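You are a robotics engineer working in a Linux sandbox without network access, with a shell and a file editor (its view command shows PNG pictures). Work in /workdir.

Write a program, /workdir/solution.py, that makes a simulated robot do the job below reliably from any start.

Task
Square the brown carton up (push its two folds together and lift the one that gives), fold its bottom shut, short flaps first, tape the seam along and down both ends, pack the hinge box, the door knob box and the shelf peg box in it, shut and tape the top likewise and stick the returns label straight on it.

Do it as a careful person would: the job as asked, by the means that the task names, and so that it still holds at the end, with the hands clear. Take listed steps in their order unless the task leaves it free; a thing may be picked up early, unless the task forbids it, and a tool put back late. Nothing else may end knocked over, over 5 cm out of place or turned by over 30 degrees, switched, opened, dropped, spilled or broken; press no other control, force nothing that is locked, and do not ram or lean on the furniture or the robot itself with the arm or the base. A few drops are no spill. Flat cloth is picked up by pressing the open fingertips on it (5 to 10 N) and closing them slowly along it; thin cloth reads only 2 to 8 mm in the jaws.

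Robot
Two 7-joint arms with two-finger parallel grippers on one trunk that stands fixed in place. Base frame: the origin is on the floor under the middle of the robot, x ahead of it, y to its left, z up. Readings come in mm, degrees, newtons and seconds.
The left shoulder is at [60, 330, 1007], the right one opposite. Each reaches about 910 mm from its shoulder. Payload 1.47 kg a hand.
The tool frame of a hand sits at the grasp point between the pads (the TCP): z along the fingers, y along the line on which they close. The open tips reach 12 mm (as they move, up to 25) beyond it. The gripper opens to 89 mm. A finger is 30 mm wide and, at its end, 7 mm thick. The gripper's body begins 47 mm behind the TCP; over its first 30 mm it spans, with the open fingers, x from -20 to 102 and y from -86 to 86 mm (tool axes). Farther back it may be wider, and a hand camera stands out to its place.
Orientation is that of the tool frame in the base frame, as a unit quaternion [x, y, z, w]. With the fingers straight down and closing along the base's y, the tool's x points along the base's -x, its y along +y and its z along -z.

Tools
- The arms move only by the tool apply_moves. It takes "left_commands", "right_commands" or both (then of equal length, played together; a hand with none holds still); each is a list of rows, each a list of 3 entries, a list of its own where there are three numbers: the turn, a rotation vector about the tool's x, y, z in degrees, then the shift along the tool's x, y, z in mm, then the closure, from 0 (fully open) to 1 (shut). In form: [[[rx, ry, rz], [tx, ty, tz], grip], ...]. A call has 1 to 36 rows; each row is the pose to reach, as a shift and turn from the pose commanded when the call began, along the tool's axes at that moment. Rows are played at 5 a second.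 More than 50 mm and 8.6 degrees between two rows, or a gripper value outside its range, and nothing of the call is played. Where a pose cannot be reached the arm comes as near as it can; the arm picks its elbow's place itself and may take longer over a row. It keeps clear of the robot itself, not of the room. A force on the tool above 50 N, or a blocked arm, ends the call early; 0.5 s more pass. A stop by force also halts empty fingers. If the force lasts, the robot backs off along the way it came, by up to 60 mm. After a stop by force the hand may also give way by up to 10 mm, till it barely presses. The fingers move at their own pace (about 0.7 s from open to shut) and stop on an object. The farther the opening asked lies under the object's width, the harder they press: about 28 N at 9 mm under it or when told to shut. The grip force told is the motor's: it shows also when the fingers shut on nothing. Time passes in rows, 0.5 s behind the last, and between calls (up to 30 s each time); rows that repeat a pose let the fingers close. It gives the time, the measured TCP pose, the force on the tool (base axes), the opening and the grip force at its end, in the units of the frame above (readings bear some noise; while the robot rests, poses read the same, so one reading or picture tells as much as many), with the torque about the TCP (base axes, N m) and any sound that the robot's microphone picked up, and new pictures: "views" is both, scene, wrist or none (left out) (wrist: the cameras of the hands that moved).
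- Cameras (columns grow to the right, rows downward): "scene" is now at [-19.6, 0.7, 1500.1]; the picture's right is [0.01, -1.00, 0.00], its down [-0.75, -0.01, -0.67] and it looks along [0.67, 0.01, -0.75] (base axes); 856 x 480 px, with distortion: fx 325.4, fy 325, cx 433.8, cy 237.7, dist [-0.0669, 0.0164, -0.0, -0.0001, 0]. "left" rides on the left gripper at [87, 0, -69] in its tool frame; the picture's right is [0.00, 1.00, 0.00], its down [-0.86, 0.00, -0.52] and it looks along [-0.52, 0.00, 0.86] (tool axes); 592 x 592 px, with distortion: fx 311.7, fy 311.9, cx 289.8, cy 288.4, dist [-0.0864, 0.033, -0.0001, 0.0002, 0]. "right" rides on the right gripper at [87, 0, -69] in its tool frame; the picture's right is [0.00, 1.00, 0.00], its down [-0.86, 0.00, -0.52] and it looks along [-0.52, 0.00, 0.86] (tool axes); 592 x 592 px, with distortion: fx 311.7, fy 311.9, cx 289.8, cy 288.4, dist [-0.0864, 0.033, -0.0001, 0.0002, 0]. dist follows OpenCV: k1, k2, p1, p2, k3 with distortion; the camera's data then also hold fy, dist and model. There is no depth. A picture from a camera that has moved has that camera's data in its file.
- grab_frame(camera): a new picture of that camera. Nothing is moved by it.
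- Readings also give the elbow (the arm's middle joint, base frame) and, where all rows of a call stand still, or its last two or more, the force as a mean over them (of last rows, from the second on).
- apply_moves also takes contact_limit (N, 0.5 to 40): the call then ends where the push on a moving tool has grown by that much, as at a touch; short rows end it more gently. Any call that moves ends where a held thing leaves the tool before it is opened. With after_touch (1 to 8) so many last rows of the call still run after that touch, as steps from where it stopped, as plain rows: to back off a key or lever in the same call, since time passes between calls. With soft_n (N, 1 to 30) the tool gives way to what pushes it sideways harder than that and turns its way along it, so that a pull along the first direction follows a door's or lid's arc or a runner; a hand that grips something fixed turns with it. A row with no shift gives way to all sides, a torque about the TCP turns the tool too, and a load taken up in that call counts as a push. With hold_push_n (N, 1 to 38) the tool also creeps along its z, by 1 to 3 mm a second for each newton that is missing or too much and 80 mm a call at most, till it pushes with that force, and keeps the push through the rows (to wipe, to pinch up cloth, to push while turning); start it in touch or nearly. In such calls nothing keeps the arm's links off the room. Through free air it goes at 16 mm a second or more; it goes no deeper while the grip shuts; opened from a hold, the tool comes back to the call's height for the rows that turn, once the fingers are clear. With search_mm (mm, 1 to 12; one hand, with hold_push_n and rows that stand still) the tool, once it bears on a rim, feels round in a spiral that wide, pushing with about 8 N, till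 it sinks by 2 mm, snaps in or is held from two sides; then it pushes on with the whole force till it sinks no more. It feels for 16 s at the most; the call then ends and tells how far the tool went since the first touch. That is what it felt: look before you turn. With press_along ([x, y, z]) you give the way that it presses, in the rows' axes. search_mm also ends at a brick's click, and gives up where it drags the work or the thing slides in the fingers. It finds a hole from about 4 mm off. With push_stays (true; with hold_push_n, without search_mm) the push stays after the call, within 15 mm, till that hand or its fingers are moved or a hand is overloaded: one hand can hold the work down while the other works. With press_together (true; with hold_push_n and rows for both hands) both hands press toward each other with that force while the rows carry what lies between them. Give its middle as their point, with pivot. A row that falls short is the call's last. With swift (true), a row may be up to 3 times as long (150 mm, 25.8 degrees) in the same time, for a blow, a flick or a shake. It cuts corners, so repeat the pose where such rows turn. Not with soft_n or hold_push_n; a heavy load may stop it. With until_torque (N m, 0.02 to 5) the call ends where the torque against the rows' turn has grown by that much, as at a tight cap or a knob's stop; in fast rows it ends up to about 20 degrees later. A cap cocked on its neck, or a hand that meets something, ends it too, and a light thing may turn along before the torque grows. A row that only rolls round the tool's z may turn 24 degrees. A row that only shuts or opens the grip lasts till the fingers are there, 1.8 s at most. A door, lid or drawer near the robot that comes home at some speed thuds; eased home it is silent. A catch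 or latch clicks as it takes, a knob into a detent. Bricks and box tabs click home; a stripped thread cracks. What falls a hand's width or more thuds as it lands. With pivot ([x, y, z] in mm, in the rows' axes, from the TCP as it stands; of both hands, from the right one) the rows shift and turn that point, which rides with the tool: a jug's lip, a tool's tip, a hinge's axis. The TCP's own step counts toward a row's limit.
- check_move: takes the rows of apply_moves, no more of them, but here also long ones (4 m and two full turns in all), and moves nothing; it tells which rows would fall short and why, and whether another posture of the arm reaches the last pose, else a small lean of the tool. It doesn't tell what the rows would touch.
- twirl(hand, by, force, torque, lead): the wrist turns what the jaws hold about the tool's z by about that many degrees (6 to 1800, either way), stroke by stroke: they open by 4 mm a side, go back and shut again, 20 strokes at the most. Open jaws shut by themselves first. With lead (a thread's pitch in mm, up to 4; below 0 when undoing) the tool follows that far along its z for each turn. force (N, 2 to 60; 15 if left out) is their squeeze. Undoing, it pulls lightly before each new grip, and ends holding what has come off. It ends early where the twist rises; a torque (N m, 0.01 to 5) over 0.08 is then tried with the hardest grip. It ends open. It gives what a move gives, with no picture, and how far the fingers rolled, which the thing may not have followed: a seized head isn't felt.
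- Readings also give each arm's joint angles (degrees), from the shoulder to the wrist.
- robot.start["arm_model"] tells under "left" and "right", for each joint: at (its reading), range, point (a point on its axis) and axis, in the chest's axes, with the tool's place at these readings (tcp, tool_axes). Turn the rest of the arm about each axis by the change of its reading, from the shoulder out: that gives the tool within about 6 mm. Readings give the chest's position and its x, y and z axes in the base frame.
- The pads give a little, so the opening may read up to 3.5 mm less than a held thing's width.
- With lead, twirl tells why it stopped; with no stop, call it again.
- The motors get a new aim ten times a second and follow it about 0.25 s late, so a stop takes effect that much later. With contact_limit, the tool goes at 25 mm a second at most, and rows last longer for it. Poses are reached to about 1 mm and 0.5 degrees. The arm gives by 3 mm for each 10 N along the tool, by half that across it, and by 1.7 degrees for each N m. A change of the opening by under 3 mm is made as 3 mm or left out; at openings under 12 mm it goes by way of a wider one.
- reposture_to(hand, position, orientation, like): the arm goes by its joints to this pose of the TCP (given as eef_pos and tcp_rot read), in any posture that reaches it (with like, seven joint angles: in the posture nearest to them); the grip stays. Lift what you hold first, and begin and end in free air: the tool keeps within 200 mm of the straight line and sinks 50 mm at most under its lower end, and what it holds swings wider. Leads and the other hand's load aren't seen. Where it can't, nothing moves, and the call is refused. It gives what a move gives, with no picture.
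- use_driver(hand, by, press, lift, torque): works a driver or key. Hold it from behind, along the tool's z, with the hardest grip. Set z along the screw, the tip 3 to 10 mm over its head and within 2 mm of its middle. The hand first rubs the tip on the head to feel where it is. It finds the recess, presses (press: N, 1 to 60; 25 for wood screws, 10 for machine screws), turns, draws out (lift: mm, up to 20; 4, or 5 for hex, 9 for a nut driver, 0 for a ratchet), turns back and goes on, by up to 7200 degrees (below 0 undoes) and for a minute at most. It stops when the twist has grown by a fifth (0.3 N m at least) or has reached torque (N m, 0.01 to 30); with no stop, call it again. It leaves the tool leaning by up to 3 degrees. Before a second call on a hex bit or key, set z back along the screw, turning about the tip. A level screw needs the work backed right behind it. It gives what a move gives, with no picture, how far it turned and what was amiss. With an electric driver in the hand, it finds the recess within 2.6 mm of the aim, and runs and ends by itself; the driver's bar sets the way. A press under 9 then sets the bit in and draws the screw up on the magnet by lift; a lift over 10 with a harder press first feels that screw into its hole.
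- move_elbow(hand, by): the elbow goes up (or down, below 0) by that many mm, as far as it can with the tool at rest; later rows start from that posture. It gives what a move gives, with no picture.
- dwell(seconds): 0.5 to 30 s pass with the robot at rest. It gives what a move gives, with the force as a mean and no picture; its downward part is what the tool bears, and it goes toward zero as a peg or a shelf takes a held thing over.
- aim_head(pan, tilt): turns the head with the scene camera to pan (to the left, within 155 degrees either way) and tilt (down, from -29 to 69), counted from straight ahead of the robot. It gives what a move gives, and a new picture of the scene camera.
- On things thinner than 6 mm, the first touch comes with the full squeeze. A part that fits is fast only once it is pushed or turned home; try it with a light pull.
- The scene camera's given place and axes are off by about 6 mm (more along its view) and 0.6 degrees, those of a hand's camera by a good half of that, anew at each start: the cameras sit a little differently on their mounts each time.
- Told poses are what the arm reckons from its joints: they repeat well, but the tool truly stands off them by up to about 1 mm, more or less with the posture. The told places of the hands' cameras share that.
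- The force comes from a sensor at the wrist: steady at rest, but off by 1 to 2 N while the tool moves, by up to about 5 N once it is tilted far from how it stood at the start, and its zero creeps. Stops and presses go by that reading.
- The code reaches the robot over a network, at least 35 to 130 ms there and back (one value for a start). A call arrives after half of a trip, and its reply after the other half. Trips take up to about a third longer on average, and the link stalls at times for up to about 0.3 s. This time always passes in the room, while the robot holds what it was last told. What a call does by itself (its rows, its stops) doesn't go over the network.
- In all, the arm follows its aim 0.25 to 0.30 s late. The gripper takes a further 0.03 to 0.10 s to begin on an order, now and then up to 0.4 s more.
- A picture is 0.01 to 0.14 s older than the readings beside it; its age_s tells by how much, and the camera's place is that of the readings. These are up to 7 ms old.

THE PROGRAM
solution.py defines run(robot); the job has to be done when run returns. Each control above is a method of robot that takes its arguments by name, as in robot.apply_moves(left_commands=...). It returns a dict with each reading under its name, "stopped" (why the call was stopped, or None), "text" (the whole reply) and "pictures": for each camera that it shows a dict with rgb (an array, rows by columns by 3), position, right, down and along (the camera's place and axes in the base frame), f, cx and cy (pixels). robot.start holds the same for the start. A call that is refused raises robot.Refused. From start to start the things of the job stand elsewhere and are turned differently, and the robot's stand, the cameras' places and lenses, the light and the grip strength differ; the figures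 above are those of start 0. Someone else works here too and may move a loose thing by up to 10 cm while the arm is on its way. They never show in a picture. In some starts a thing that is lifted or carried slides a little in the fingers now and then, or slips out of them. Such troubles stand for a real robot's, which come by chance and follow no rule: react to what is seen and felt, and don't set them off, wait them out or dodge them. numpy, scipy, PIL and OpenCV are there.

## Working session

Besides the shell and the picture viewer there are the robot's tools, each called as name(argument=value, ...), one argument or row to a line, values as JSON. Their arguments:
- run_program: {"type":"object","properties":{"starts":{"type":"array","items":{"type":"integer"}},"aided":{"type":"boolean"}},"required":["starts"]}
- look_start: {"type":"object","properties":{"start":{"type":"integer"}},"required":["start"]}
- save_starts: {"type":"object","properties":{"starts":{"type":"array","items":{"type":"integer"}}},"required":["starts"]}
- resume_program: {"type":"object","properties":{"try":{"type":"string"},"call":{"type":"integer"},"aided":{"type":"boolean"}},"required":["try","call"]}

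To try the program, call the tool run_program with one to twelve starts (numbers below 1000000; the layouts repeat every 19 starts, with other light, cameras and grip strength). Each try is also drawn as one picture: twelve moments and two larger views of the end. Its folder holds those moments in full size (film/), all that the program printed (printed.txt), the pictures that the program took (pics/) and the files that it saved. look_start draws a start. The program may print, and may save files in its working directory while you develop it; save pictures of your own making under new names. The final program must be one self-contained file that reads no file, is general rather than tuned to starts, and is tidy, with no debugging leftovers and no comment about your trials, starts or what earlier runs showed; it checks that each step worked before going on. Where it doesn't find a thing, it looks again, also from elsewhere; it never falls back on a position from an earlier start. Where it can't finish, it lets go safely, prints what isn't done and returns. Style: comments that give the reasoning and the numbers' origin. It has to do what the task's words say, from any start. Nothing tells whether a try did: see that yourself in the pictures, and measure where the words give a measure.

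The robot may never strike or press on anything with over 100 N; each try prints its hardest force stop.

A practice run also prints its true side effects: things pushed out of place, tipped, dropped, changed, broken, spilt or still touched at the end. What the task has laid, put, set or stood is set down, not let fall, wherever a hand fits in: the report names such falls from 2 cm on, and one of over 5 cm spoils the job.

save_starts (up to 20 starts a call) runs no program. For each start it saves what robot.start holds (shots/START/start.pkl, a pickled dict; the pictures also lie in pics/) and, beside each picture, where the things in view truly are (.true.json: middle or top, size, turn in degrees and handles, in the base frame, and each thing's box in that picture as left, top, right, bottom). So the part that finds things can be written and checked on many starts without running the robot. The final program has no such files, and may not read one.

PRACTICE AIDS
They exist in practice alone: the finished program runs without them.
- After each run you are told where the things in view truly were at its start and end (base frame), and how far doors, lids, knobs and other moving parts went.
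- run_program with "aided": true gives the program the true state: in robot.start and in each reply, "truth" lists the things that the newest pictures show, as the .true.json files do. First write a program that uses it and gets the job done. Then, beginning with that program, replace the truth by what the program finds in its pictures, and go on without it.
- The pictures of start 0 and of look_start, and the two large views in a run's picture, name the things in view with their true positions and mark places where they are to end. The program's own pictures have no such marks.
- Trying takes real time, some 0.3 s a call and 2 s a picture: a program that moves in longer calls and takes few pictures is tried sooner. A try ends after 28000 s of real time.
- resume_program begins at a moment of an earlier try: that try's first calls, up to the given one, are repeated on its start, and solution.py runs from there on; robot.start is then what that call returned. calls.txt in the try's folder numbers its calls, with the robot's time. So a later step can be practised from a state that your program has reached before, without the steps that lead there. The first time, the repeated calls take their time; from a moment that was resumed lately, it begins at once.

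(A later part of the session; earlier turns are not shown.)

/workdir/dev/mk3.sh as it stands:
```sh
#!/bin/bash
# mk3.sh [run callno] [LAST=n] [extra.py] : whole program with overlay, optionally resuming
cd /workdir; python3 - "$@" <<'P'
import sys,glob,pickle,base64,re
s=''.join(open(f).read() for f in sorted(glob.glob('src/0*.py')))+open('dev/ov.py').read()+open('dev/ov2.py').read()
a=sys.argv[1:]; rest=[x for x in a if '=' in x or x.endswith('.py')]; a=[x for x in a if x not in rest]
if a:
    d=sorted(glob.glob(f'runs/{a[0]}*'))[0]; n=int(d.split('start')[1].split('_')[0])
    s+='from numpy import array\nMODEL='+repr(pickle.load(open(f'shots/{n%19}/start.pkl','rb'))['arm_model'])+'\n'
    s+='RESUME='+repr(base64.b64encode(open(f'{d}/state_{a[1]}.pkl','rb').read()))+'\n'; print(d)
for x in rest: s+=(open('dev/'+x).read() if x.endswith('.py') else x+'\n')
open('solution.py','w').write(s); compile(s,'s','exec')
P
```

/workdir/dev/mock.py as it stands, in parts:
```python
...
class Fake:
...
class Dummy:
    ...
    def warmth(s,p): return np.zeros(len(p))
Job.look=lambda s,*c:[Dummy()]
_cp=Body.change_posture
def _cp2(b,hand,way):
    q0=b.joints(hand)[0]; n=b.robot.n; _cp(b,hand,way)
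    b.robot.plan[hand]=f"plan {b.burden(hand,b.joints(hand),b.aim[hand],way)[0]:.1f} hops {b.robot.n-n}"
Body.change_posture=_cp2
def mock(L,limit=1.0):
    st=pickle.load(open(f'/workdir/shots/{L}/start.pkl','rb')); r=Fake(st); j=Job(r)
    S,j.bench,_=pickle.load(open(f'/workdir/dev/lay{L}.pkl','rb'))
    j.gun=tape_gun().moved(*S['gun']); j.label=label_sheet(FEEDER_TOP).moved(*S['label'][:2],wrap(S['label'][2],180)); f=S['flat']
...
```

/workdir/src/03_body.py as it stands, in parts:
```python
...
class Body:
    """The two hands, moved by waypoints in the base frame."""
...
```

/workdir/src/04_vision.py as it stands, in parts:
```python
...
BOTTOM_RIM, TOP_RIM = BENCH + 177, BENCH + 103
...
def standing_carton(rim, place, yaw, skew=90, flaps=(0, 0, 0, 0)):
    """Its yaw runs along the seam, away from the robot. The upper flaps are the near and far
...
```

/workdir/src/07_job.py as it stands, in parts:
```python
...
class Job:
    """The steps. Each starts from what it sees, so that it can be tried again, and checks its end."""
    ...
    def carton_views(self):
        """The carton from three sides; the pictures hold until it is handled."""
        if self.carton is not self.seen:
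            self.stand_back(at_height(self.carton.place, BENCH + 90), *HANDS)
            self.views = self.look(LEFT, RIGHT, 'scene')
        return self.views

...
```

```bash
cd /workdir; cat dev/ov.py dev/ov2.py dev/L dev/o2.py dev/ed.py
```

```text
# ================================================================ DEV OVERLAY
import sys, pickle, base64, zlib, time, traceback
np.set_printoptions(precision=1, suppress=True, linewidth=200)
sys.stdout = open('log.txt', 'w', buffering=1)
TRACE = open('trace.txt', 'w', buffering=1)
class Spy:
    def __init__(s, robot, n=0):
        s.r = robot; s.n = n; s.start = robot.start; s.Refused = robot.Refused; s.T = {}; s.t = 0; s.keep = True; s.last = robot.start
    def __getattr__(s, name):
        f = getattr(s.r, name)
        def call(**kw):
            try: rep = f(**kw)
            except s.r.Refused as e:
                print(f'  REFUSED after #{s.n} {name}', str(e)[:200]); raise
            s.n += 1
            s.t = rep.get('time_s', s.t); s.text = rep['text'] if name != 'grab_frame' else getattr(s, 'text', '')
            if 'left_eef_pos' in rep:
                s.last = rep
                if name != 'grab_frame':
                    def tipof(h):
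                        R = Rotation.from_quat(rep[f'{h}_tcp_rot']).as_matrix(); return np.array(rep[f'{h}_eef_pos']) + 25.6 * R[:, 2]
                    TRACE.write(f"#{s.n} t={s.t:.0f} {name[:3]} " + ' '.join(f"|{h[0]} {tipof(h)} F={np.array(rep[h + '_ft_force'])} w={rep[h + '_width']}" for h in HANDS if f'{h}_commands' in kw or kw.get('hand') == h or norm(np.array(rep[h + '_ft_force'])) > 4) + (' STOP' if rep.get('stopped') else '') + '\n')
            if rep.get('stopped') and 'as much as' not in rep['stopped']: print(f'  STOP #{s.n}', rep['stopped'][:64])
            if 'heard:' in rep['text'] and set(rep['text'].partition('heard:')[2].partition('\n')[0].replace(',', ' ').split()) - {'rip', 'snap'}: print(f'  #{s.n} heard:', rep['text'].partition('heard:')[2].partition('\n')[0])
            for cam, pic in (rep.get('pictures') or {}).items():
                s.T.update({t['name']: t for t in rep.get('truth') or []})
                if s.keep:
                    cv2.imwrite(f'{s.n:04d}_{cam}.png', pic['rgb'][:, :, ::-1])
                    pickle.dump(({k: v for k, v in pic.items() if k != 'rgb'}, rep.get('truth')), open(f'{s.n:04d}_{cam}.pkl', 'wb'))
            return rep
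        return call
def say(b, tag, hands=HANDS):
    print(f'  {tag} #{b.robot.n} t={b.robot.t:.0f}', *[f"|{h[0]} p={b.pose(h)[0].round()} e={b.pose(h)[0]-b.aim[h][0]} F={b.force(h)}" + (f" w={b.width(h)}" if 0.3 < b.width(h) < 88 else '') for h in hands])
def snap(b, cam): return b.robot.grab_frame(camera=cam)['pictures'][cam]
def tr(b, *names):
    for n, t in b.robot.T.items():
        if any(k in n for k in names): print('    ', n, t.get('centre'), t.get('yaw'), t.get('tilt'), t.get('foot_top_z'), t.get('now', ''))
_cp = Body.change_posture
def _cp2(b, hand, way):
    n, q0 = b.robot.n, b.joints(hand)[0]; _cp(b, hand, way)
    st = b.burden(hand, b.joints(hand), b.aim[hand], way)[0]
    if b.robot.n > n and st > 6: print(f'  hops #{n}+{b.robot.n - n} {hand[0]}', q0.round().astype(int), '->', b.joints(hand)[0].round().astype(int), f'strain {st:.1f}')
    elif st > 6: print(f'  STRAIN #{n} {hand[0]} {st:.1f}', q0.round().astype(int))
Body.change_posture = _cp2
import io, marshal, types
def _dump(o):
    class P(pickle.Pickler):
        def persistent_id(s, x):
            if isinstance(x, type) and globals().get(x.__name__) is x: return ('g', x.__name__)
            if isinstance(x, types.FunctionType) and x.__globals__ is globals(): return ('f', marshal.dumps(x.__code__), _dump([c.cell_contents for c in x.__closure__ or ()]))
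    f = io.BytesIO(); P(f).dump(o); return f.getvalue()
def _load(b):
    class U(pickle.Unpickler):
        def persistent_load(s, p):
            return globals()[p[1]] if p[0] == 'g' else types.FunctionType(marshal.loads(p[1]), globals(), closure=tuple(types.CellType(v) for v in _load(p[2])))
    return U(io.BytesIO(b)).load()
def true_carton(T, c):
    if 'brown carton' not in T: return ''
    t = T['brown carton']; p = vec(*t['centre']); yaw = c.yaw + wrap(t['yaw'] - c.yaw, 180)
    th = [T[k]['now'] if 'back' not in k else 180 - T[k]['now'] for k in (f'brown carton {w} wall' for w in ('left', 'right', 'back')) if k in T]; th = th[0] if th else np.nan
    flipped = abs(wrap(t['yaw'] - c.yaw)) > 90; fl = ''
    if len(c.state) == 3: p = p + 75 * heading(yaw)
    elif len(c.state) > 4:
        if flipped: th = 180 - th
        p = p + 75 * heading(yaw + (90 if th != th else th)); e = 'top' if flipped else 'bottom'
        fl = [int(T[k]['now']) if k in T else '?' for k in (f'brown carton {w} {e} flap' for w in (('right', 'left') if flipped else ('left', 'right')) + ('back', 'front'))]
    return f"err {c.state[:3] - (*p[:2], yaw)} th={th:.0f} {fl} z={t['centre'][2]:.0f} tilt={t['tilt']}".replace("'", '')
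_sc = Job.see_carton
def _sc2(j, *rivals, views=None):
    fresh = j.seen is not j.carton or views or rivals
    if not views and j.seen is not j.carton: j.robot.T = {}
    exp = j.carton; t0 = time.process_time()
    try: c = _sc(j, *rivals, views=views)
    finally: open(f'{j.robot.n:04d}_fit.pkl', 'wb').write(_dump((exp, rivals, j.carton, [v.picture['n'] for v in views or j.views], j.mounts)))
    if fresh and (c.match < .55 or norm(c.place - exp.place) > 16 or abs(c.yaw - exp.yaw) > 6 or VERBOSE or (len(c.state) > 3 and np.abs(c.state[3:] - np.resize(exp.state[3:], len(c.state) - 3)).max() > 16)): print(f'  see #{j.robot.n} m={c.match:.2f} {c.state.round().astype(int)} d={norm(c.place - exp.place):.0f}/{c.yaw - exp.yaw:.0f}', true_carton(j.robot.T, c))
    return c
Job.see_carton = _sc2
_fa = Job.find_again
def _fa2(j, thing, views, taken=()):
    c = _fa(j, thing, views, taken)
    if norm(c.place - thing.place) > 6 or c.match < .4: print(f'  again #{j.robot.n} {c.colours[0]} m={c.match:.2f} {c.state} moved {norm(c.place - thing.place):.0f}')
    return c
Job.find_again = _fa2
_lk = Job.look
def _lk2(j, *cams):
    out = []
    for c in cams: out += _lk(j, c); out[-1].picture['n'] = f'{j.robot.n:04d}_{c}'
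    return out
Job.look = _lk2
_cs = Job.choose_sites
def _cs2(j):
    _cs(j); print('  found', *[f'{t.state.round().astype(int)}{t.match:.2f}' for t in (j.gun, j.carton, j.label, *j.boxes.values())]); print('  sites', *[s.state.round().astype(int) for s in j.sites.values()])
Job.choose_sites = _cs2
_st = Job.steps
RESUME = None
def _st2(j):
    def wrapped(i, text, step):
        def f():
            print(f'[{i}] #{j.robot.n}', end=' ')
            S = {k: v for k, v in vars(j).items() if k not in ('robot', 'body', 'views', 'seen')}
            if S['bench'] is not None: S['bench'] = np.c_[cv2.convexHull(S['bench'][:, :2].astype(np.float32))[:, 0]] @ np.eye(3)[:2]
            open(f'state_{j.robot.n}.pkl', 'wb').write(pickle.dumps((j.robot.n, i, _dump((S, j.body.aim, j.body.load)))))
            if i >= LAST: raise SystemExit
            try: step()
            except Trouble as e:
                print(f'  trouble #{j.robot.n}', j.body.pose(LEFT)[0].round(), j.body.pose(RIGHT)[0].round(), end=' '); 'short' in str(e) and print(j.robot.text[:300].split('time_s')[0], j.body.joints(LEFT).round(), j.body.joints(RIGHT).round()); j.robot.grab_frame(camera='scene'); TROUBLES.append(e)
                if len(TROUBLES) > ALLOW: print('TROUBLE', e); raise SystemExit
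                raise
        return f
    first = 0
    if RESUME:
        j.robot.n, first, blob = pickle.loads(base64.b64decode(RESUME)); S, j.body.aim, j.body.load = _load(blob); vars(j).update(S)
    return [(t, wrapped(i, t, s)) for i, (t, s) in enumerate(_st(j))][first:]
Job.steps = _st2
_run = run; T0 = time.time(); LAST = 99; ALLOW = 0; VERBOSE = 0; TROUBLES = []
def run(robot):
    if RESUME: robot.start['arm_model'] = MODEL
    try: _run(Spy(robot))
    except SystemExit: pass
    except Exception: traceback.print_exc(file=sys.stdout)
    print('end wall', round(time.time() - T0))
_pr = Body.press
def _pr2(b, hand, newtons, unloaded, way=-UP):
    p, n = b.aim[hand][0], b.robot.n; _pr(b, hand, newtons, unloaded, way)
    if (way[2] == 0 and not 7 < (b.aim[hand][0] - p) @ way < 17) or abs((b.aim[hand][0] - p) @ way) > 30: print(f'  press #{n}+{b.robot.n - n} {hand[0]} went {(b.aim[hand][0] - p) @ way:.1f}')
Body.press = _pr2

_rg = Job.return_gun; G = {}
def gun_in_hand(j, tag):
    j.robot.T = {}; j.look(RIGHT); t = j.robot.T.get('red tape gun'); p, R = j.body.pose(RIGHT)
    if t:
        g = np.r_[R.T @ (vec(*t['centre']) - p), R.T @ (vec(*t['handles'][0]) - p)]
        if tag == 'taken': G[0] = g
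        elif G and norm(g - G[0]) > 5: print(f'  gun {tag} #{j.robot.n} slid', g - G[0])
def _rg2(j): gun_in_hand(j, 'end'); _rg(j)
Job.return_gun = _rg2
_tg = Job.take_gun
def _tg2(j):
    g = _tg(j); gun_in_hand(j, 'taken'); return g
Job.take_gun = _tg2
_dr = Job.drag
def _dr2(j, hand, thing, goal, over, n): print(f'  drag #{j.robot.n} {thing.colours[0]} {thing.state[:3].round()}->{goal.state[:3].round()}'); _dr(j, hand, thing, goal, over, n)
Job.drag = _dr2
_ts = Job.take_stock
def _ts2(j): _ts(j); print(f'  stock #{j.robot.n}', *[f'{t.state.round().astype(int)}{t.match:.2f}' for t in (j.gun, *j.boxes.values())])
Job.take_stock = _ts2
#!/bin/bash
# L [n newest runs] [grep -v pattern]
cd /workdir; for d in $(ls -d runs/* | tail -${1:-1}); do echo "== $d"; grep -vE "${2:-hops}" $d/log.txt | sed 's/  */ /g;s/\[ /[/g' | cut -c1-${3:-200}; done
import pickle,glob,time,sys
for f in sorted(glob.glob('/workdir/src/0*.py')): exec(open(f).read())
np.set_printoptions(precision=1, suppress=True, linewidth=200)
START=pickle.load(open('/workdir/shots/0/start.pkl','rb')); ARM={h:Arm(START,h) for h in HANDS}
def load(f,mount=None):
    f=f if f.endswith('.pkl') else glob.glob(f'/workdir/runs/{f}.pkl')[0]
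    pic,T=pickle.load(open(f,'rb'))
    if 'rgb' not in pic: pic['rgb']=cv2.imread(f[:-3]+'png')[:,:,::-1].copy()
    return View(pic,np.zeros(6) if mount is None else mount),{t['name']:t for t in T or []}
def tile(ims,cols,scale=1,name='a'):
    h=max(i.shape[0] for i in ims); w=max(i.shape[1] for i in ims)
    ims=[cv2.copyMakeBorder(i,0,h-i.shape[0],0,w-i.shape[1],0) for i in ims]; ims+=[ims[0]*0]*(-len(ims)%cols)
    im=np.vstack([np.hstack(ims[i:i+cols]) for i in range(0,len(ims),cols)])
    cv2.imwrite(f'/workdir/v/{name}.png',cv2.resize(im,None,fx=scale,fy=scale,interpolation=cv2.INTER_AREA if scale<1 else cv2.INTER_CUBIC))
def draw(v,things,scale=1,crop=None):
    im=cv2.resize(v.picture['rgb'][:,:,::-1],None,fx=scale,fy=scale,interpolation=cv2.INTER_CUBIC); P=[]
    for t in things:
        w,n,seen,s=t.edges_in(v,3); px=v.pixels(w@np.vstack(t.corners())); P.append(px)
        for p,q,k in zip(px,seen,s): cv2.circle(im,tuple(((p+.5)*scale-.5).round().astype(int)),1,(0,255,0) if k>.5 and norm(p-q)<1.5 else (255,0,255),-1)
    if crop:
        P=np.vstack(P); a=np.maximum(P.min(0)-crop,0)*scale; b=(P.max(0)+crop)*scale; im=im[int(a[1]):int(b[1]),int(a[0]):int(b[0])]
    return im
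def true_things(T):
    o={}; t=T['brown carton']; o['flat']=flat_carton().moved(*(vec(*t['centre'])+75*heading(t['yaw']))[:2],t['yaw'])
    t=T['returns label']; o['label']=label_sheet(FEEDER_TOP).moved(*t['centre'][:2],wrap(t['yaw']+90,180))
    t=T.get('red tape gun',{'handles':[[0,0]],'yaw':0}); o['gun']=tape_gun().moved(*t['handles'][0][:2],t['yaw'])
    for n in BOXES: t=T[n]; o[n]=small_box(n).moved(*t['centre'][:2],t['yaw'])
    return o
def survey_set(s,names):
    M={k:np.zeros(6) for k in 'LRS'}; V={}; T={}
    for n in ('L0','L1','L2','R0','R1','R2','S'):
        v,t=load(f'02[45]_start{s}/{n}',M[n[0]]); T.update(t)
        if n in names: V[n]=v
    return M,V,T
import io,marshal,types
_s=open('/workdir/dev/ov2.py').read(); exec(_s[:_s.index('def true_carton')])
def fitrec(run,n):
    d=sorted(glob.glob(f'/workdir/runs/{run}*'))[0]; exp,riv,c,names,M=_load(open(f'{d}/{n:04d}_fit.pkl','rb').read())
    return exp,riv,c,[load(f'{d}/{k}.pkl',M[k[5:]])[0] for k in names],M,d
import glob
def sub(old,new,count=1):
    hits=[f for f in sorted(glob.glob('/workdir/src/0*.py')) if old in open(f).read()]
    assert len(hits)==1,(len(hits),old[:70]); s=open(hits[0]).read(); assert count==0 or s.count(old)==count,(s.count(old),old[:70]); open(hits[0],'w').write(s.replace(old,new))
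def cut(start,end,new):
    hits=[f for f in sorted(glob.glob('/workdir/src/0*.py')) if start in open(f).read()]
    assert len(hits)==1,(len(hits),start[:70]); s=open(hits[0]).read(); assert s.count(start)==1,start; a=s.index(start); b=s.index(end,a+1) if end else len(s); open(hits[0],'w').write(s[:a]+new+s[b:])
```

```bash
cd /workdir; python3 - <<'P'
s=open('dev/mock.py').read()
s=s.replace("Job.look=lambda s,*c:[Dummy()]\n","""Job.look=lambda s,*c:[Dummy()]
def _ito(j):
    j.carton_views(); j.flips=getattr(j,'flips',0)+1
    if j.flips>1: j.carton=j.seen=standing_carton(TOP_RIM,j.sites['packing'].place,j.sites['packing'].yaw)
    return j.flips>1
Job.is_turned_over=_ito
Body.force=lambda s,h: (Fake.F if sys._getframe(1).f_code.co_name=='push' else np.zeros(3))
Fake.F=np.array([0,-20.,0])
""")
open('dev/mock.py','w').write(s)
P
time dev/M 4
```

```text
0 sticking the label on l 6.1 in@stick_label+32 p=[516 -147 858] q=[68 36 -12 102 98 -10 13] plan 2.7 hops 4
1 squaring the carton up l 4.4 low@square_up+35 p=[653 -171 735] q=[9 92 64 43 -22 48 -167] plan 3.8 hops 4
 drag red [669. 206. -176.] [657. 254. -176.]
 drag green [711. 107. -20.] [699. 131. -20.]
3 shutting and taping the top l 6.8 in@shut_and_tape+7 p=[581 -115 858] q=[-101 -54 123 83 54 55 169] plan 9.0 hops 2
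 drag green [642. 78. -42.] [606. 102. -42.]
8 shutting and taping the top l 5.5 in@shut_and_tape+7 p=[519 -206 846] q=[-97 -58 126 76 57 58 158] plan 7.2 hops 2
 drag blue [647. 110. -74.] [611. 110. -74.]
13 shutting and taping the top l 4.9 lim@shut_and_tape+43 p=[638 -138 862] q=[5 92 101 41 -59 78 -173] plan 5.9 hops 0
 drag blue [534. 31. -88.] [510. 67. -88.]
16 shutting and taping the top l 6.4 in@shut_and_tape+7 p=[549 -135 858] q=[-94 -55 118 86 59 57 165] plan 8.7 hops 2
real	2m6.810s
user	3m58.792s
sys	0m2.169s
```

```bash
cd /workdir; dev/mk3.sh ALLOW=6; wc -l solution.py
```

```text
1840 solution.py
```

run_program(
  starts=[10,13,15,18,14,16,17,39,41,44,45,50],
  aided=true,
)

```text
start 10: the program ran to its end; ended at 1062 s after 650 calls; force stops 0; side effects: returns gun on the floor; returns back bottom is still touched; returns front bottom is still touched; picture: runs/068_start10/film.png
truly, at the start (base frame, mm): brown carton middle [645.0, -277.0, 722.0], turned -66.0 degrees; hinge box middle [531.0, -59.0, 738.0], turned 81.0 degrees; brown carton inside top [604.0, -295.0, 798.0], turned -66.0 degrees; door knob box middle [700.0, -18.0, 739.0], turned 169.0 degrees; shelf peg box middle [538.0, 71.0, 735.0], turned 124.0 degrees; returns label middle [787.0, -72.0, 795.0], turned -91.0 degrees; brown carton left bottom flap middle [553.0, -280.0, 728.0], turned to 0.0 degrees (shut 90.0, open 0.0); brown carton front bottom flap middle [564.0, -314.0, 722.0], turned to 0.0 degrees (shut 90.0, open 0.0); brown carton left wall middle [631.0, -245.0, 728.0], turned to 2.0 degrees (shut 90.0, open 0.0); brown carton back bottom flap middle [625.0, -450.0, 731.0], turned to 0.0 degrees (shut 90.0, open 0.0);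 brown carton back wall middle [706.0, -414.0, 731.0], turned to 178.0 degrees (shut 90.0, open 0.0); brown carton left top flap middle [708.0, -210.0, 728.0], turned to 0.0 degrees (shut 90.0, open 0.0)
truly, at the end (base frame, mm): brown carton middle [435.0, -217.0, 846.0], turned -51.0 degrees; hinge box middle [649.0, 93.0, 738.0], turned 79.0 degrees; brown carton inside top [494.0, -168.0, 891.0], turned -51.0 degrees; door knob box middle [730.0, 187.0, 739.0], turned 167.0 degrees; shelf peg box middle [516.0, 139.0, 735.0], turned 123.0 degrees; returns label middle [787.0, -72.0, 795.0], turned -91.0 degrees; brown carton left bottom flap middle [449.0, -114.0, 893.0], turned to 90.4 degrees (shut 90.0, open 0.0); brown carton left wall middle [426.0, -84.0, 846.0], turned to 87.4 degrees (shut 90.0, open 0.0); brown carton front bottom flap middle [464.0, -192.0, 898.0], turned to 88.2 degrees (shut 90.0, open 0.0); brown carton back bottom flap middle [528.0, -149.0, 897.0], turned to 90.3 degrees (shut 90.0, open 0.0); brown carton back wall middle [558.0, -125.0, 847.0], turned to 92.6 degrees (shut 90.0, open 0.0); brown carton right bottom flap middle [544.0, -227.0, 893.0], turned to 90.0 degrees (shut 90.0, open 0.0); brown carton left top flap middle [426.0, -84.0, 761.0], turned to 0.4 degrees (shut 90.0, open 0.0); brown carton front top flap middle [436.0, -216.0, 758.0], turned to 1.9 degrees (shut 90.0, open 0.0); brown carton back top flap middle [558.0, -124.0, 758.0], turned to -0.2 degrees (shut 90.0, open 0.0); brown carton right wall middle [567.0, -257.0, 847.0], turned to 87.4 degrees (shut 90.0, open 0.0)
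truly, parts that move: brown carton left bottom flap turns from 90 (shut) to 0 (open) degrees: 0 at the start, -0.5 to 166 on the way, 90.4 at the end; brown carton front bottom flap turns from 90 (shut) to 0 (open) degrees: 0 at the start, 0 to 90.3 on the way, 88.2 at the end; brown carton left wall turns from 90 (shut) to 0 (open) degrees: 2 at the start, 2 to 135 on the way, 87.4 at the end; brown carton back bottom flap turns from 90 (shut) to 0 (open) degrees: 0 at the start, -7.1 to 90.4 on the way, 90.3 at the end; brown carton back wall turns from 90 (shut) to 0 (open) degrees: 178 at the start, 45 to 178 on the way, 92.6 at the end; brown carton left top flap turns from 90 (shut) to 0 (open) degrees: 0 at the start, -1.4 to 11.1 on the way, 0.4 at the end; brown carton back top flap turns from 90 (shut) to 0 (open) degrees: 0 at the start, -1.6 to 2.1 on the way, -0.2 at the end; brown carton front top flap turns from 90 (shut) to 0 (open) degrees: 0 at the start, -1.2 to 2.4 on the way, 1.9 at the end

start 13: the program ran to its end; ended at 1102 s after 606 calls; force stops 1, the hardest at 50 N; side effects: none; picture: runs/068_start13/film.png
truly, at the start (base frame, mm): brown carton middle [534.0, -228.0, 722.0], turned -65.0 degrees; hinge box middle [549.0, -6.0, 738.0], turned -105.0 degrees; brown carton inside top [494.0, -247.0, 798.0], turned -65.0 degrees; door knob box middle [715.0, 141.0, 739.0], turned 173.0 degrees; shelf peg box middle [451.0, 109.0, 735.0], turned 72.0 degrees; returns label middle [723.0, 14.0, 795.0], turned -90.0 degrees; brown carton left bottom flap middle [442.0, -232.0, 728.0], turned to 0.0 degrees (shut 90.0, open 0.0); brown carton front bottom flap middle [453.0, -266.0, 722.0], turned to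 0.0 degrees (shut 90.0, open 0.0); brown carton left wall middle [519.0, -196.0, 728.0], turned to 2.0 degrees (shut 90.0, open 0.0); brown carton back bottom flap middle [517.0, -401.0, 731.0], turned to 0.0 degrees (shut 90.0, open 0.0); brown carton back wall middle [597.0, -364.0, 731.0], turned to 178.0 degrees (shut 90.0, open 0.0); brown carton left top flap middle [596.0, -160.0, 728.0], turned to 0.0 degrees (shut 90.0, open 0.0); brown carton front top flap middle [614.0, -190.0, 722.0], turned to 0.0 degrees (shut 90.0, open 0.0); brown carton back top flap middle [678.0, -326.0, 731.0], turned to 0.0 degrees (shut 90.0, open 0.0); label feeder middle [749.0, 14.0, 757.0], turned -90.0 degrees; red tape gun middle [612.0, -606.0, 749.0], turned 10.0 degrees
truly, at the end (base frame, mm): brown carton middle [568.0, -273.0, 772.0], turned 138.0 degrees; returns label middle [597.0, -240.0, 825.0], turned -133.0 degrees; brown carton front top flap middle [594.0, -244.0, 823.0], turned to 90.3 degrees (shut 90.0, open 0.0); brown carton left top flap middle [672.0, -265.0, 819.0], turned to 90.1 degrees (shut 90.0, open 0.0); brown carton right top flap middle [564.0, -164.0, 819.0], turned to 90.0 degrees (shut 90.0, open 0.0); brown carton back top flap middle [642.0, -184.0, 823.0], turned to 90.3 degrees (shut 90.0, open 0.0)
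truly, parts that move: brown carton left bottom flap turns from 90 (shut) to 0 (open) degrees: 0 at the start, -0.2 to 170.7 on the way, 89.7 at the end; brown carton front bottom flap turns from 90 (shut) to 0 (open) degrees: 0 at the start, 0 to 90.4 on the way, 90.2 at the end; brown carton left wall turns from 90 (shut) to 0 (open) degrees: 2 at the start, 2 to 135 on the way, 88.1 at the end; brown carton back bottom flap turns from 90 (shut) to 0 (open) degrees: 0 at the start, -6.9 to 90.3 on the way, 90.2 at the end; brown carton back wall turns from 90 (shut) to 0 (open) degrees: 178 at the start, 45 to 178 on the way, 91.9 at the end; brown carton left top flap turns from 90 (shut) to 0 (open) degrees: 0 at the start, -1.3 to 168 on the way, 90.1 at the end; brown carton front top flap turns from 90 (shut) to 0 (open) degrees: 0 at the start, -45 to 90.4 on the way, 90.3 at the end; brown carton back top flap turns from 90 (shut) to 0 (open) degrees: 0 at the start, -51.3 to 90.3 on the way, 90.3 at the end

start 15: the program ran to its end; ended at 906 s after 555 calls; force stops 1, the hardest at 52 N; side effects: returns back bottom is still touched; returns front bottom is still touched; picture: runs/068_start15/film.png
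truly, at the start (base frame, mm): brown carton middle [625.0, -217.0, 722.0], turned -87.0 degrees; hinge box middle [535.0, 29.0, 738.0], turned -89.0 degrees; brown carton inside top [581.0, -219.0, 798.0], turned -87.0 degrees; door knob box middle [569.0, 175.0, 739.0], turned -37.0 degrees; shelf peg box middle [736.0, 162.0, 735.0], turned -1.0 degrees; returns label middle [660.0, 10.0, 795.0], turned -76.0 degrees; brown carton left bottom flap middle [539.0, -186.0, 728.0], turned to 0.0 degrees (shut 90.0, open 0.0); brown carton front bottom flap middle [536.0, -221.0, 722.0], turned to 0.0 degrees (shut 90.0, open 0.0); brown carton back bottom flap middle [544.0, -371.0, 731.0], turned to 0.0 degrees (shut 90.0, open 0.0); brown carton left wall middle [623.0, -182.0, 728.0], turned to 2.0 degrees (shut 90.0, open 0.0); brown carton back wall middle [632.0, -367.0, 731.0], turned to 178.0 degrees (shut 90.0, open 0.0); brown carton left top flap middle [708.0, -178.0, 728.0], turned to 0.0 degrees (shut 90.0, open 0.0); brown carton front top flap middle [714.0, -213.0, 722.0], turned to 0.0 degrees (shut 90.0, open 0.0); label feeder middle [686.0, 16.0, 757.0], turned -76.0 degrees; brown carton back top flap middle [721.0, -362.0, 731.0], turned to 0.0 degrees (shut 90.0, open 0.0)
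truly, at the end (base frame, mm): brown carton middle [478.0, -301.0, 846.0], turned -50.0 degrees; hinge box middle [632.0, 258.0, 738.0], turned -89.0 degrees; door knob box middle [569.0, 175.0, 739.0], turned -37.0 degrees; shelf peg box middle [736.0, 162.0, 735.0], turned -1.0 degrees; returns label middle [660.0, 10.0, 795.0], turned -76.0 degrees; brown carton left bottom flap middle [490.0, -198.0, 893.0], turned to 90.3 degrees (shut 90.0, open 0.0); brown carton left wall middle [467.0, -168.0, 846.0], turned to 87.6 degrees (shut 90.0, open 0.0); brown carton front bottom flap middle [507.0, -276.0, 899.0], turned to 87.4 degrees (shut 90.0, open 0.0); brown carton back bottom flap middle [570.0, -231.0, 897.0], turned to 90.3 degrees (shut 90.0, open 0.0); brown carton back wall middle [600.0, -207.0, 846.0], turned to 92.4 degrees (shut 90.0, open 0.0); brown carton right bottom flap middle [587.0, -309.0, 892.0], turned to 91.4 degrees (shut 90.0, open 0.0); brown carton left top flap middle [467.0, -168.0, 762.0], turned to -0.6 degrees (shut 90.0, open 0.0); red tape gun middle [688.0, -724.0, 766.0], turned -3.0 degrees; brown carton front top flap middle [479.0, -300.0, 758.0], turned to 1.4 degrees (shut 90.0, open 0.0); brown carton back top flap middle [599.0, -207.0, 758.0], turned to 0.7 degrees (shut 90.0, open 0.0); brown carton right top flap middle [610.0, -339.0, 762.0], turned to 0.7 degrees (shut 90.0, open 0.0)
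truly, parts that move: brown carton left bottom flap turns from 90 (shut) to 0 (open) degrees: 0 at the start, -1.4 to 164.8 on the way, 90.3 at the end; brown carton front bottom flap turns from 90 (shut) to 0 (open) degrees: 0 at the start, 0 to 88.5 on the way, 87.4 at the end; brown carton back bottom flap turns from 90 (shut) to 0 (open) degrees: 0 at the start, -7.3 to 90.4 on the way, 90.3 at the end; brown carton left wall turns from 90 (shut) to 0 (open) degrees: 2 at the start, 2 to 135 on the way, 87.6 at the end; brown carton back wall turns from 90 (shut) to 0 (open) degrees: 178 at the start, 45 to 178 on the way, 92.4 at the end; brown carton left top flap turns from 90 (shut) to 0 (open) degrees: 0 at the start, -1.4 to 0 on the way, -0.6 at the end; brown carton front top flap turns from 90 (shut) to 0 (open) degrees: 0 at the start, -1.3 to 2 on the way, 1.4 at the end; brown carton back top flap turns from 90 (shut) to 0 (open) degrees: 0 at the start, -0.8 to 2.2 on the way, 0.7 at the end

start 18: the program ran to its end; ended at 465 s after 271 calls; force stops 1, the hardest at 50 N; side effects: returns back is still touched; picture: runs/068_start18/film.png
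truly, at the start (base frame, mm): brown carton middle [562.0, -214.0, 722.0], turned -14.0 degrees; hinge box middle [460.0, 155.0, 738.0], turned 104.0 degrees; brown carton inside top [552.0, -257.0, 798.0], turned -14.0 degrees; door knob box middle [577.0, 75.0, 739.0], turned 14.0 degrees; shelf peg box middle [631.0, 291.0, 735.0], turned 123.0 degrees; returns label middle [694.0, 58.0, 795.0], turned -114.0 degrees; brown carton left bottom flap middle [508.0, -288.0, 728.0], turned to 0.0 degrees (shut 90.0, open 0.0); brown carton front bottom flap middle [541.0, -300.0, 722.0], turned to 0.0 degrees (shut 90.0, open 0.0); brown carton left wall middle [528.0, -205.0, 728.0], turned to 2.0 degrees (shut 90.0, open 0.0); label feeder middle [718.0, 48.0, 757.0], turned -114.0 degrees; brown carton left top flap middle [549.0, -123.0, 728.0], turned to 0.0 degrees (shut 90.0, open 0.0); brown carton front top flap middle [584.0, -128.0, 722.0], turned to 0.0 degrees (shut 90.0, open 0.0); brown carton back bottom flap middle [686.0, -336.0, 731.0], turned to 0.0 degrees (shut 90.0, open 0.0); brown carton back wall middle [708.0, -250.0, 731.0], turned to 178.0 degrees (shut 90.0, open 0.0); red tape gun middle [612.0, -506.0, 749.0], turned 10.0 degrees; brown carton back top flap middle [729.0, -164.0, 731.0], turned to 0.0 degrees (shut 90.0, open 0.0)
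truly, at the end (base frame, mm): brown carton middle [579.0, -165.0, 742.0], turned -55.0 degrees; hinge box middle [460.0, 155.0, 738.0], turned 104.0 degrees; brown carton inside top [554.0, -182.0, 825.0], turned -55.0 degrees; door knob box middle [579.0, 146.0, 739.0], turned 12.0 degrees; shelf peg box middle [631.0, 291.0, 735.0], turned 123.0 degrees; returns label middle [694.0, 58.0, 795.0], turned -114.0 degrees; brown carton back wall middle [667.0, -287.0, 754.0], turned to 177.2 degrees (shut 90.0, open 0.0); brown carton back top flap middle [738.0, -237.0, 739.0], turned to -0.0 degrees (shut 90.0, open 0.0); brown carton back bottom flap middle [595.0, -337.0, 772.0], turned to -3.1 degrees (shut 90.0, open 0.0); brown carton front top flap middle [651.0, -115.0, 728.0], turned to 2.8 degrees (shut 90.0, open 0.0); brown carton front bottom flap middle [508.0, -215.0, 758.0], turned to 0.0 degrees (shut 90.0, open 0.0); brown carton left wall middle [560.0, -136.0, 749.0], turned to 2.8 degrees (shut 90.0, open 0.0); brown carton left top flap middle [629.0, -88.0, 735.0], turned to -2.2 degrees (shut 90.0, open 0.0); brown carton left bottom flap middle [492.0, -183.0, 764.0], turned to 0.0 degrees (shut 90.0, open 0.0); red tape gun middle [612.0, -506.0, 749.0], turned 10.0 degrees; label feeder middle [718.0, 48.0, 757.0], turned -114.0 degrees
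truly, parts that move: brown carton left bottom flap turns from 90 (shut) to 0 (open) degrees: 0 at the start, 0 to 0 on the way, 0 at the end; brown carton front bottom flap turns from 90 (shut) to 0 (open) degrees: 0 at the start, 0 to 0 on the way, 0 at the end; brown carton left wall turns from 90 (shut) to 0 (open) degrees: 2 at the start, 2 to 95.1 on the way, 2.8 at the end; brown carton left top flap turns from 90 (shut) to 0 (open) degrees: 0 at the start, -2.7 to 0 on the way, -2.2 at the end; brown carton front top flap turns from 90 (shut) to 0 (open) degrees: 0 at the start, 0 to 3.3 on the way, 2.8 at the end; brown carton back bottom flap turns from 90 (shut) to 0 (open) degrees: 0 at the start, -3.1 to 0 on the way, -3.1 at the end; brown carton back wall turns from 90 (shut) to 0 (open) degrees: 178 at the start, 84.9 to 178 on the way, 177.2 at the end; brown carton back top flap turns from 90 (shut) to 0 (open) degrees: 0 at the start, 0 to 0 on the way, -0 at the end

start 14: the program ran to its end; ended at 1399 s after 833 calls; force stops 1, the hardest at 50 N; side effects: returns gun on the floor; returns back top is still touched; returns front top is still touched; picture: runs/068_start14/film.png
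truly, at the start (base frame, mm): brown carton middle [563.0, -191.0, 722.0], turned -92.0 degrees; hinge box middle [509.0, 104.0, 738.0], turned -111.0 degrees; brown carton inside top [519.0, -189.0, 798.0], turned -92.0 degrees; door knob box middle [624.0, 134.0, 739.0], turned 128.0 degrees; shelf peg box middle [622.0, 238.0, 735.0], turned -105.0 degrees; returns label middle [786.0, 0.0, 795.0], turned -58.0 degrees; brown carton back bottom flap middle [468.0, -337.0, 731.0], turned to 0.0 degrees (shut 90.0, open 0.0); brown carton back wall middle [557.0, -341.0, 731.0], turned to 178.0 degrees (shut 90.0, open 0.0); brown carton front bottom flap middle [474.0, -187.0, 722.0], turned to 0.0 degrees (shut 90.0, open 0.0); brown carton left bottom flap middle [480.0, -152.0, 728.0], turned to 0.0 degrees (shut 90.0, open 0.0); brown carton back top flap middle [646.0, -345.0, 731.0], turned to 0.0 degrees (shut 90.0, open 0.0); brown carton left wall middle [565.0, -156.0, 728.0], turned to 2.0 degrees (shut 90.0, open 0.0); brown carton front top flap middle [652.0, -195.0, 722.0], turned to 0.0 degrees (shut 90.0, open 0.0); brown carton left top flap middle [649.0, -160.0, 728.0], turned to 0.0 degrees (shut 90.0, open 0.0); label feeder middle [808.0, 14.0, 757.0], turned -58.0 degrees; red tape gun middle [662.0, -556.0, 749.0], turned 10.0 degrees
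truly, at the end (base frame, mm): brown carton middle [471.0, -265.0, 772.0], turned 125.0 degrees; returns label middle [786.0, 0.0, 795.0], turned -58.0 degrees; brown carton right top flap middle [491.0, -158.0, 819.0], turned to 90.3 degrees (shut 90.0, open 0.0); brown carton right wall middle [469.0, -127.0, 772.0], turned to 87.9 degrees (shut 90.0, open 0.0); brown carton back top flap middle [563.0, -195.0, 823.0], turned to 90.3 degrees (shut 90.0, open 0.0); brown carton front top flap middle [502.0, -243.0, 823.0], turned to 90.1 degrees (shut 90.0, open 0.0); brown carton back wall middle [594.0, -173.0, 772.0], turned to 92.1 degrees (shut 90.0, open 0.0); label feeder middle [808.0, 14.0, 757.0], turned -58.0 degrees
truly, parts that move: brown carton back bottom flap turns from 90 (shut) to 0 (open) degrees: 0 at the start, -7.2 to 90.3 on the way, 90 at the end; brown carton back wall turns from 90 (shut) to 0 (open) degrees: 178 at the start, 45 to 178 on the way, 92.1 at the end; brown carton front bottom flap turns from 90 (shut) to 0 (open) degrees: 0 at the start, -0.4 to 90.4 on the way, 90.1 at the end; brown carton left bottom flap turns from 90 (shut) to 0 (open) degrees: 0 at the start, -2.5 to 169.3 on the way, 89.7 at the end; brown carton back top flap turns from 90 (shut) to 0 (open) degrees: 0 at the start, -52.7 to 90.4 on the way, 90.3 at the end; brown carton left wall turns from 90 (shut) to 0 (open) degrees: 2 at the start, 2 to 135 on the way, 87.9 at the end; brown carton front top flap turns from 90 (shut) to 0 (open) degrees: 0 at the start, -45.3 to 90.3 on the way, 90.1 at the end; brown carton left top flap turns from 90 (shut) to 0 (open) degrees: 0 at the start, -1.5 to 167.5 on the way, 90.2 at the end

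start 16: the program ran to its end; ended at 1074 s after 604 calls; force stops 0; side effects: returns back top is still touched; returns front top is still touched; picture: runs/068_start16/film.png
truly, at the start (base frame, mm): brown carton middle [631.0, -253.0, 722.0], turned -83.0 degrees; hinge box middle [578.0, -36.0, 738.0], turned -45.0 degrees; brown carton inside top [587.0, -259.0, 798.0], turned -83.0 degrees; door knob box middle [679.0, 89.0, 739.0], turned -159.0 degrees; shelf peg box middle [590.0, 195.0, 735.0], turned -64.0 degrees; returns label middle [830.0, 46.0, 795.0], turned -68.0 degrees; brown carton left bottom flap middle [542.0, -229.0, 728.0], turned to 0.0 degrees (shut 90.0, open 0.0); brown carton front bottom flap middle [543.0, -264.0, 722.0], turned to 0.0 degrees (shut 90.0, open 0.0); brown carton back bottom flap middle [562.0, -413.0, 731.0], turned to 0.0 degrees (shut 90.0, open 0.0); brown carton left wall middle [627.0, -218.0, 728.0], turned to 2.0 degrees (shut 90.0, open 0.0); brown carton back wall middle [650.0, -402.0, 731.0], turned to 178.0 degrees (shut 90.0, open 0.0)
truly, at the end (base frame, mm): brown carton middle [646.0, -267.0, 772.0], turned -165.0 degrees; hinge box middle [591.0, -196.0, 745.0], turned -74.0 degrees; door knob box middle [649.0, -180.0, 745.0], turned 105.0 degrees; shelf peg box middle [622.0, -185.0, 777.0], turned -73.0 degrees; returns label middle [830.0, 46.0, 795.0], turned -68.0 degrees; brown carton front top flap middle [643.0, -254.0, 859.0], turned to 20.6 degrees (shut 90.0, open 0.0); brown carton back top flap middle [601.0, -121.0, 861.0], turned to 1.0 degrees (shut 90.0, open 0.0); brown carton right top flap middle [551.0, -211.0, 828.0], turned to 75.9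 degrees (shut 90.0, open 0.0); brown carton left top flap middle [695.0, -176.0, 817.0], turned to 92.7 degrees (shut 90.0, open 0.0); brown carton right wall middle [515.0, -222.0, 772.0], turned to 87.5 degrees (shut 90.0, open 0.0); brown carton back wall middle [601.0, -120.0, 772.0], turned to 92.5 degrees (shut 90.0, open 0.0); brown carton front bottom flap middle [636.0, -230.0, 722.0], turned to 90.0 degrees (shut 90.0, open 0.0); brown carton left bottom flap middle [695.0, -176.0, 725.0], turned to 89.7 degrees (shut 90.0, open 0.0); carton leaflet middle [975.0, -278.0, 853.0], turned -94.0 degrees; red tape gun middle [714.0, -607.0, 749.0], turned 10.0 degrees; label feeder middle [854.0, 56.0, 757.0], turned -68.0 degrees
truly, parts that move: brown carton left bottom flap turns from 90 (shut) to 0 (open) degrees: 0 at the start, -0.3 to 165.5 on the way, 89.7 at the end; brown carton front bottom flap turns from 90 (shut) to 0 (open) degrees: 0 at the start, -0.3 to 90.4 on the way, 90 at the end; brown carton back bottom flap turns from 90 (shut) to 0 (open) degrees: 0 at the start, -7.2 to 90.4 on the way, 90 at the end; brown carton left wall turns from 90 (shut) to 0 (open) degrees: 2 at the start, 2 to 135 on the way, 87.5 at the end; brown carton back wall turns from 90 (shut) to 0 (open) degrees: 178 at the start, 45 to 178 on the way, 92.5 at the end; brown carton back top flap turns from 90 (shut) to 0 (open) degrees: 0 at the start, -50.5 to 2.2 on the way, 1 at the end; brown carton front top flap turns from 90 (shut) to 0 (open) degrees: 0 at the start, -44.8 to 21.2 on the way, 20.6 at the end; brown carton left top flap turns from 90 (shut) to 0 (open) degrees: 0 at the start, -1.4 to 172 on the way, 92.7 at the end

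start 17: the program ran to its end; ended at 848 s after 462 calls; force stops 0; side effects: returns label is still touched; picture: runs/068_start17/film.png
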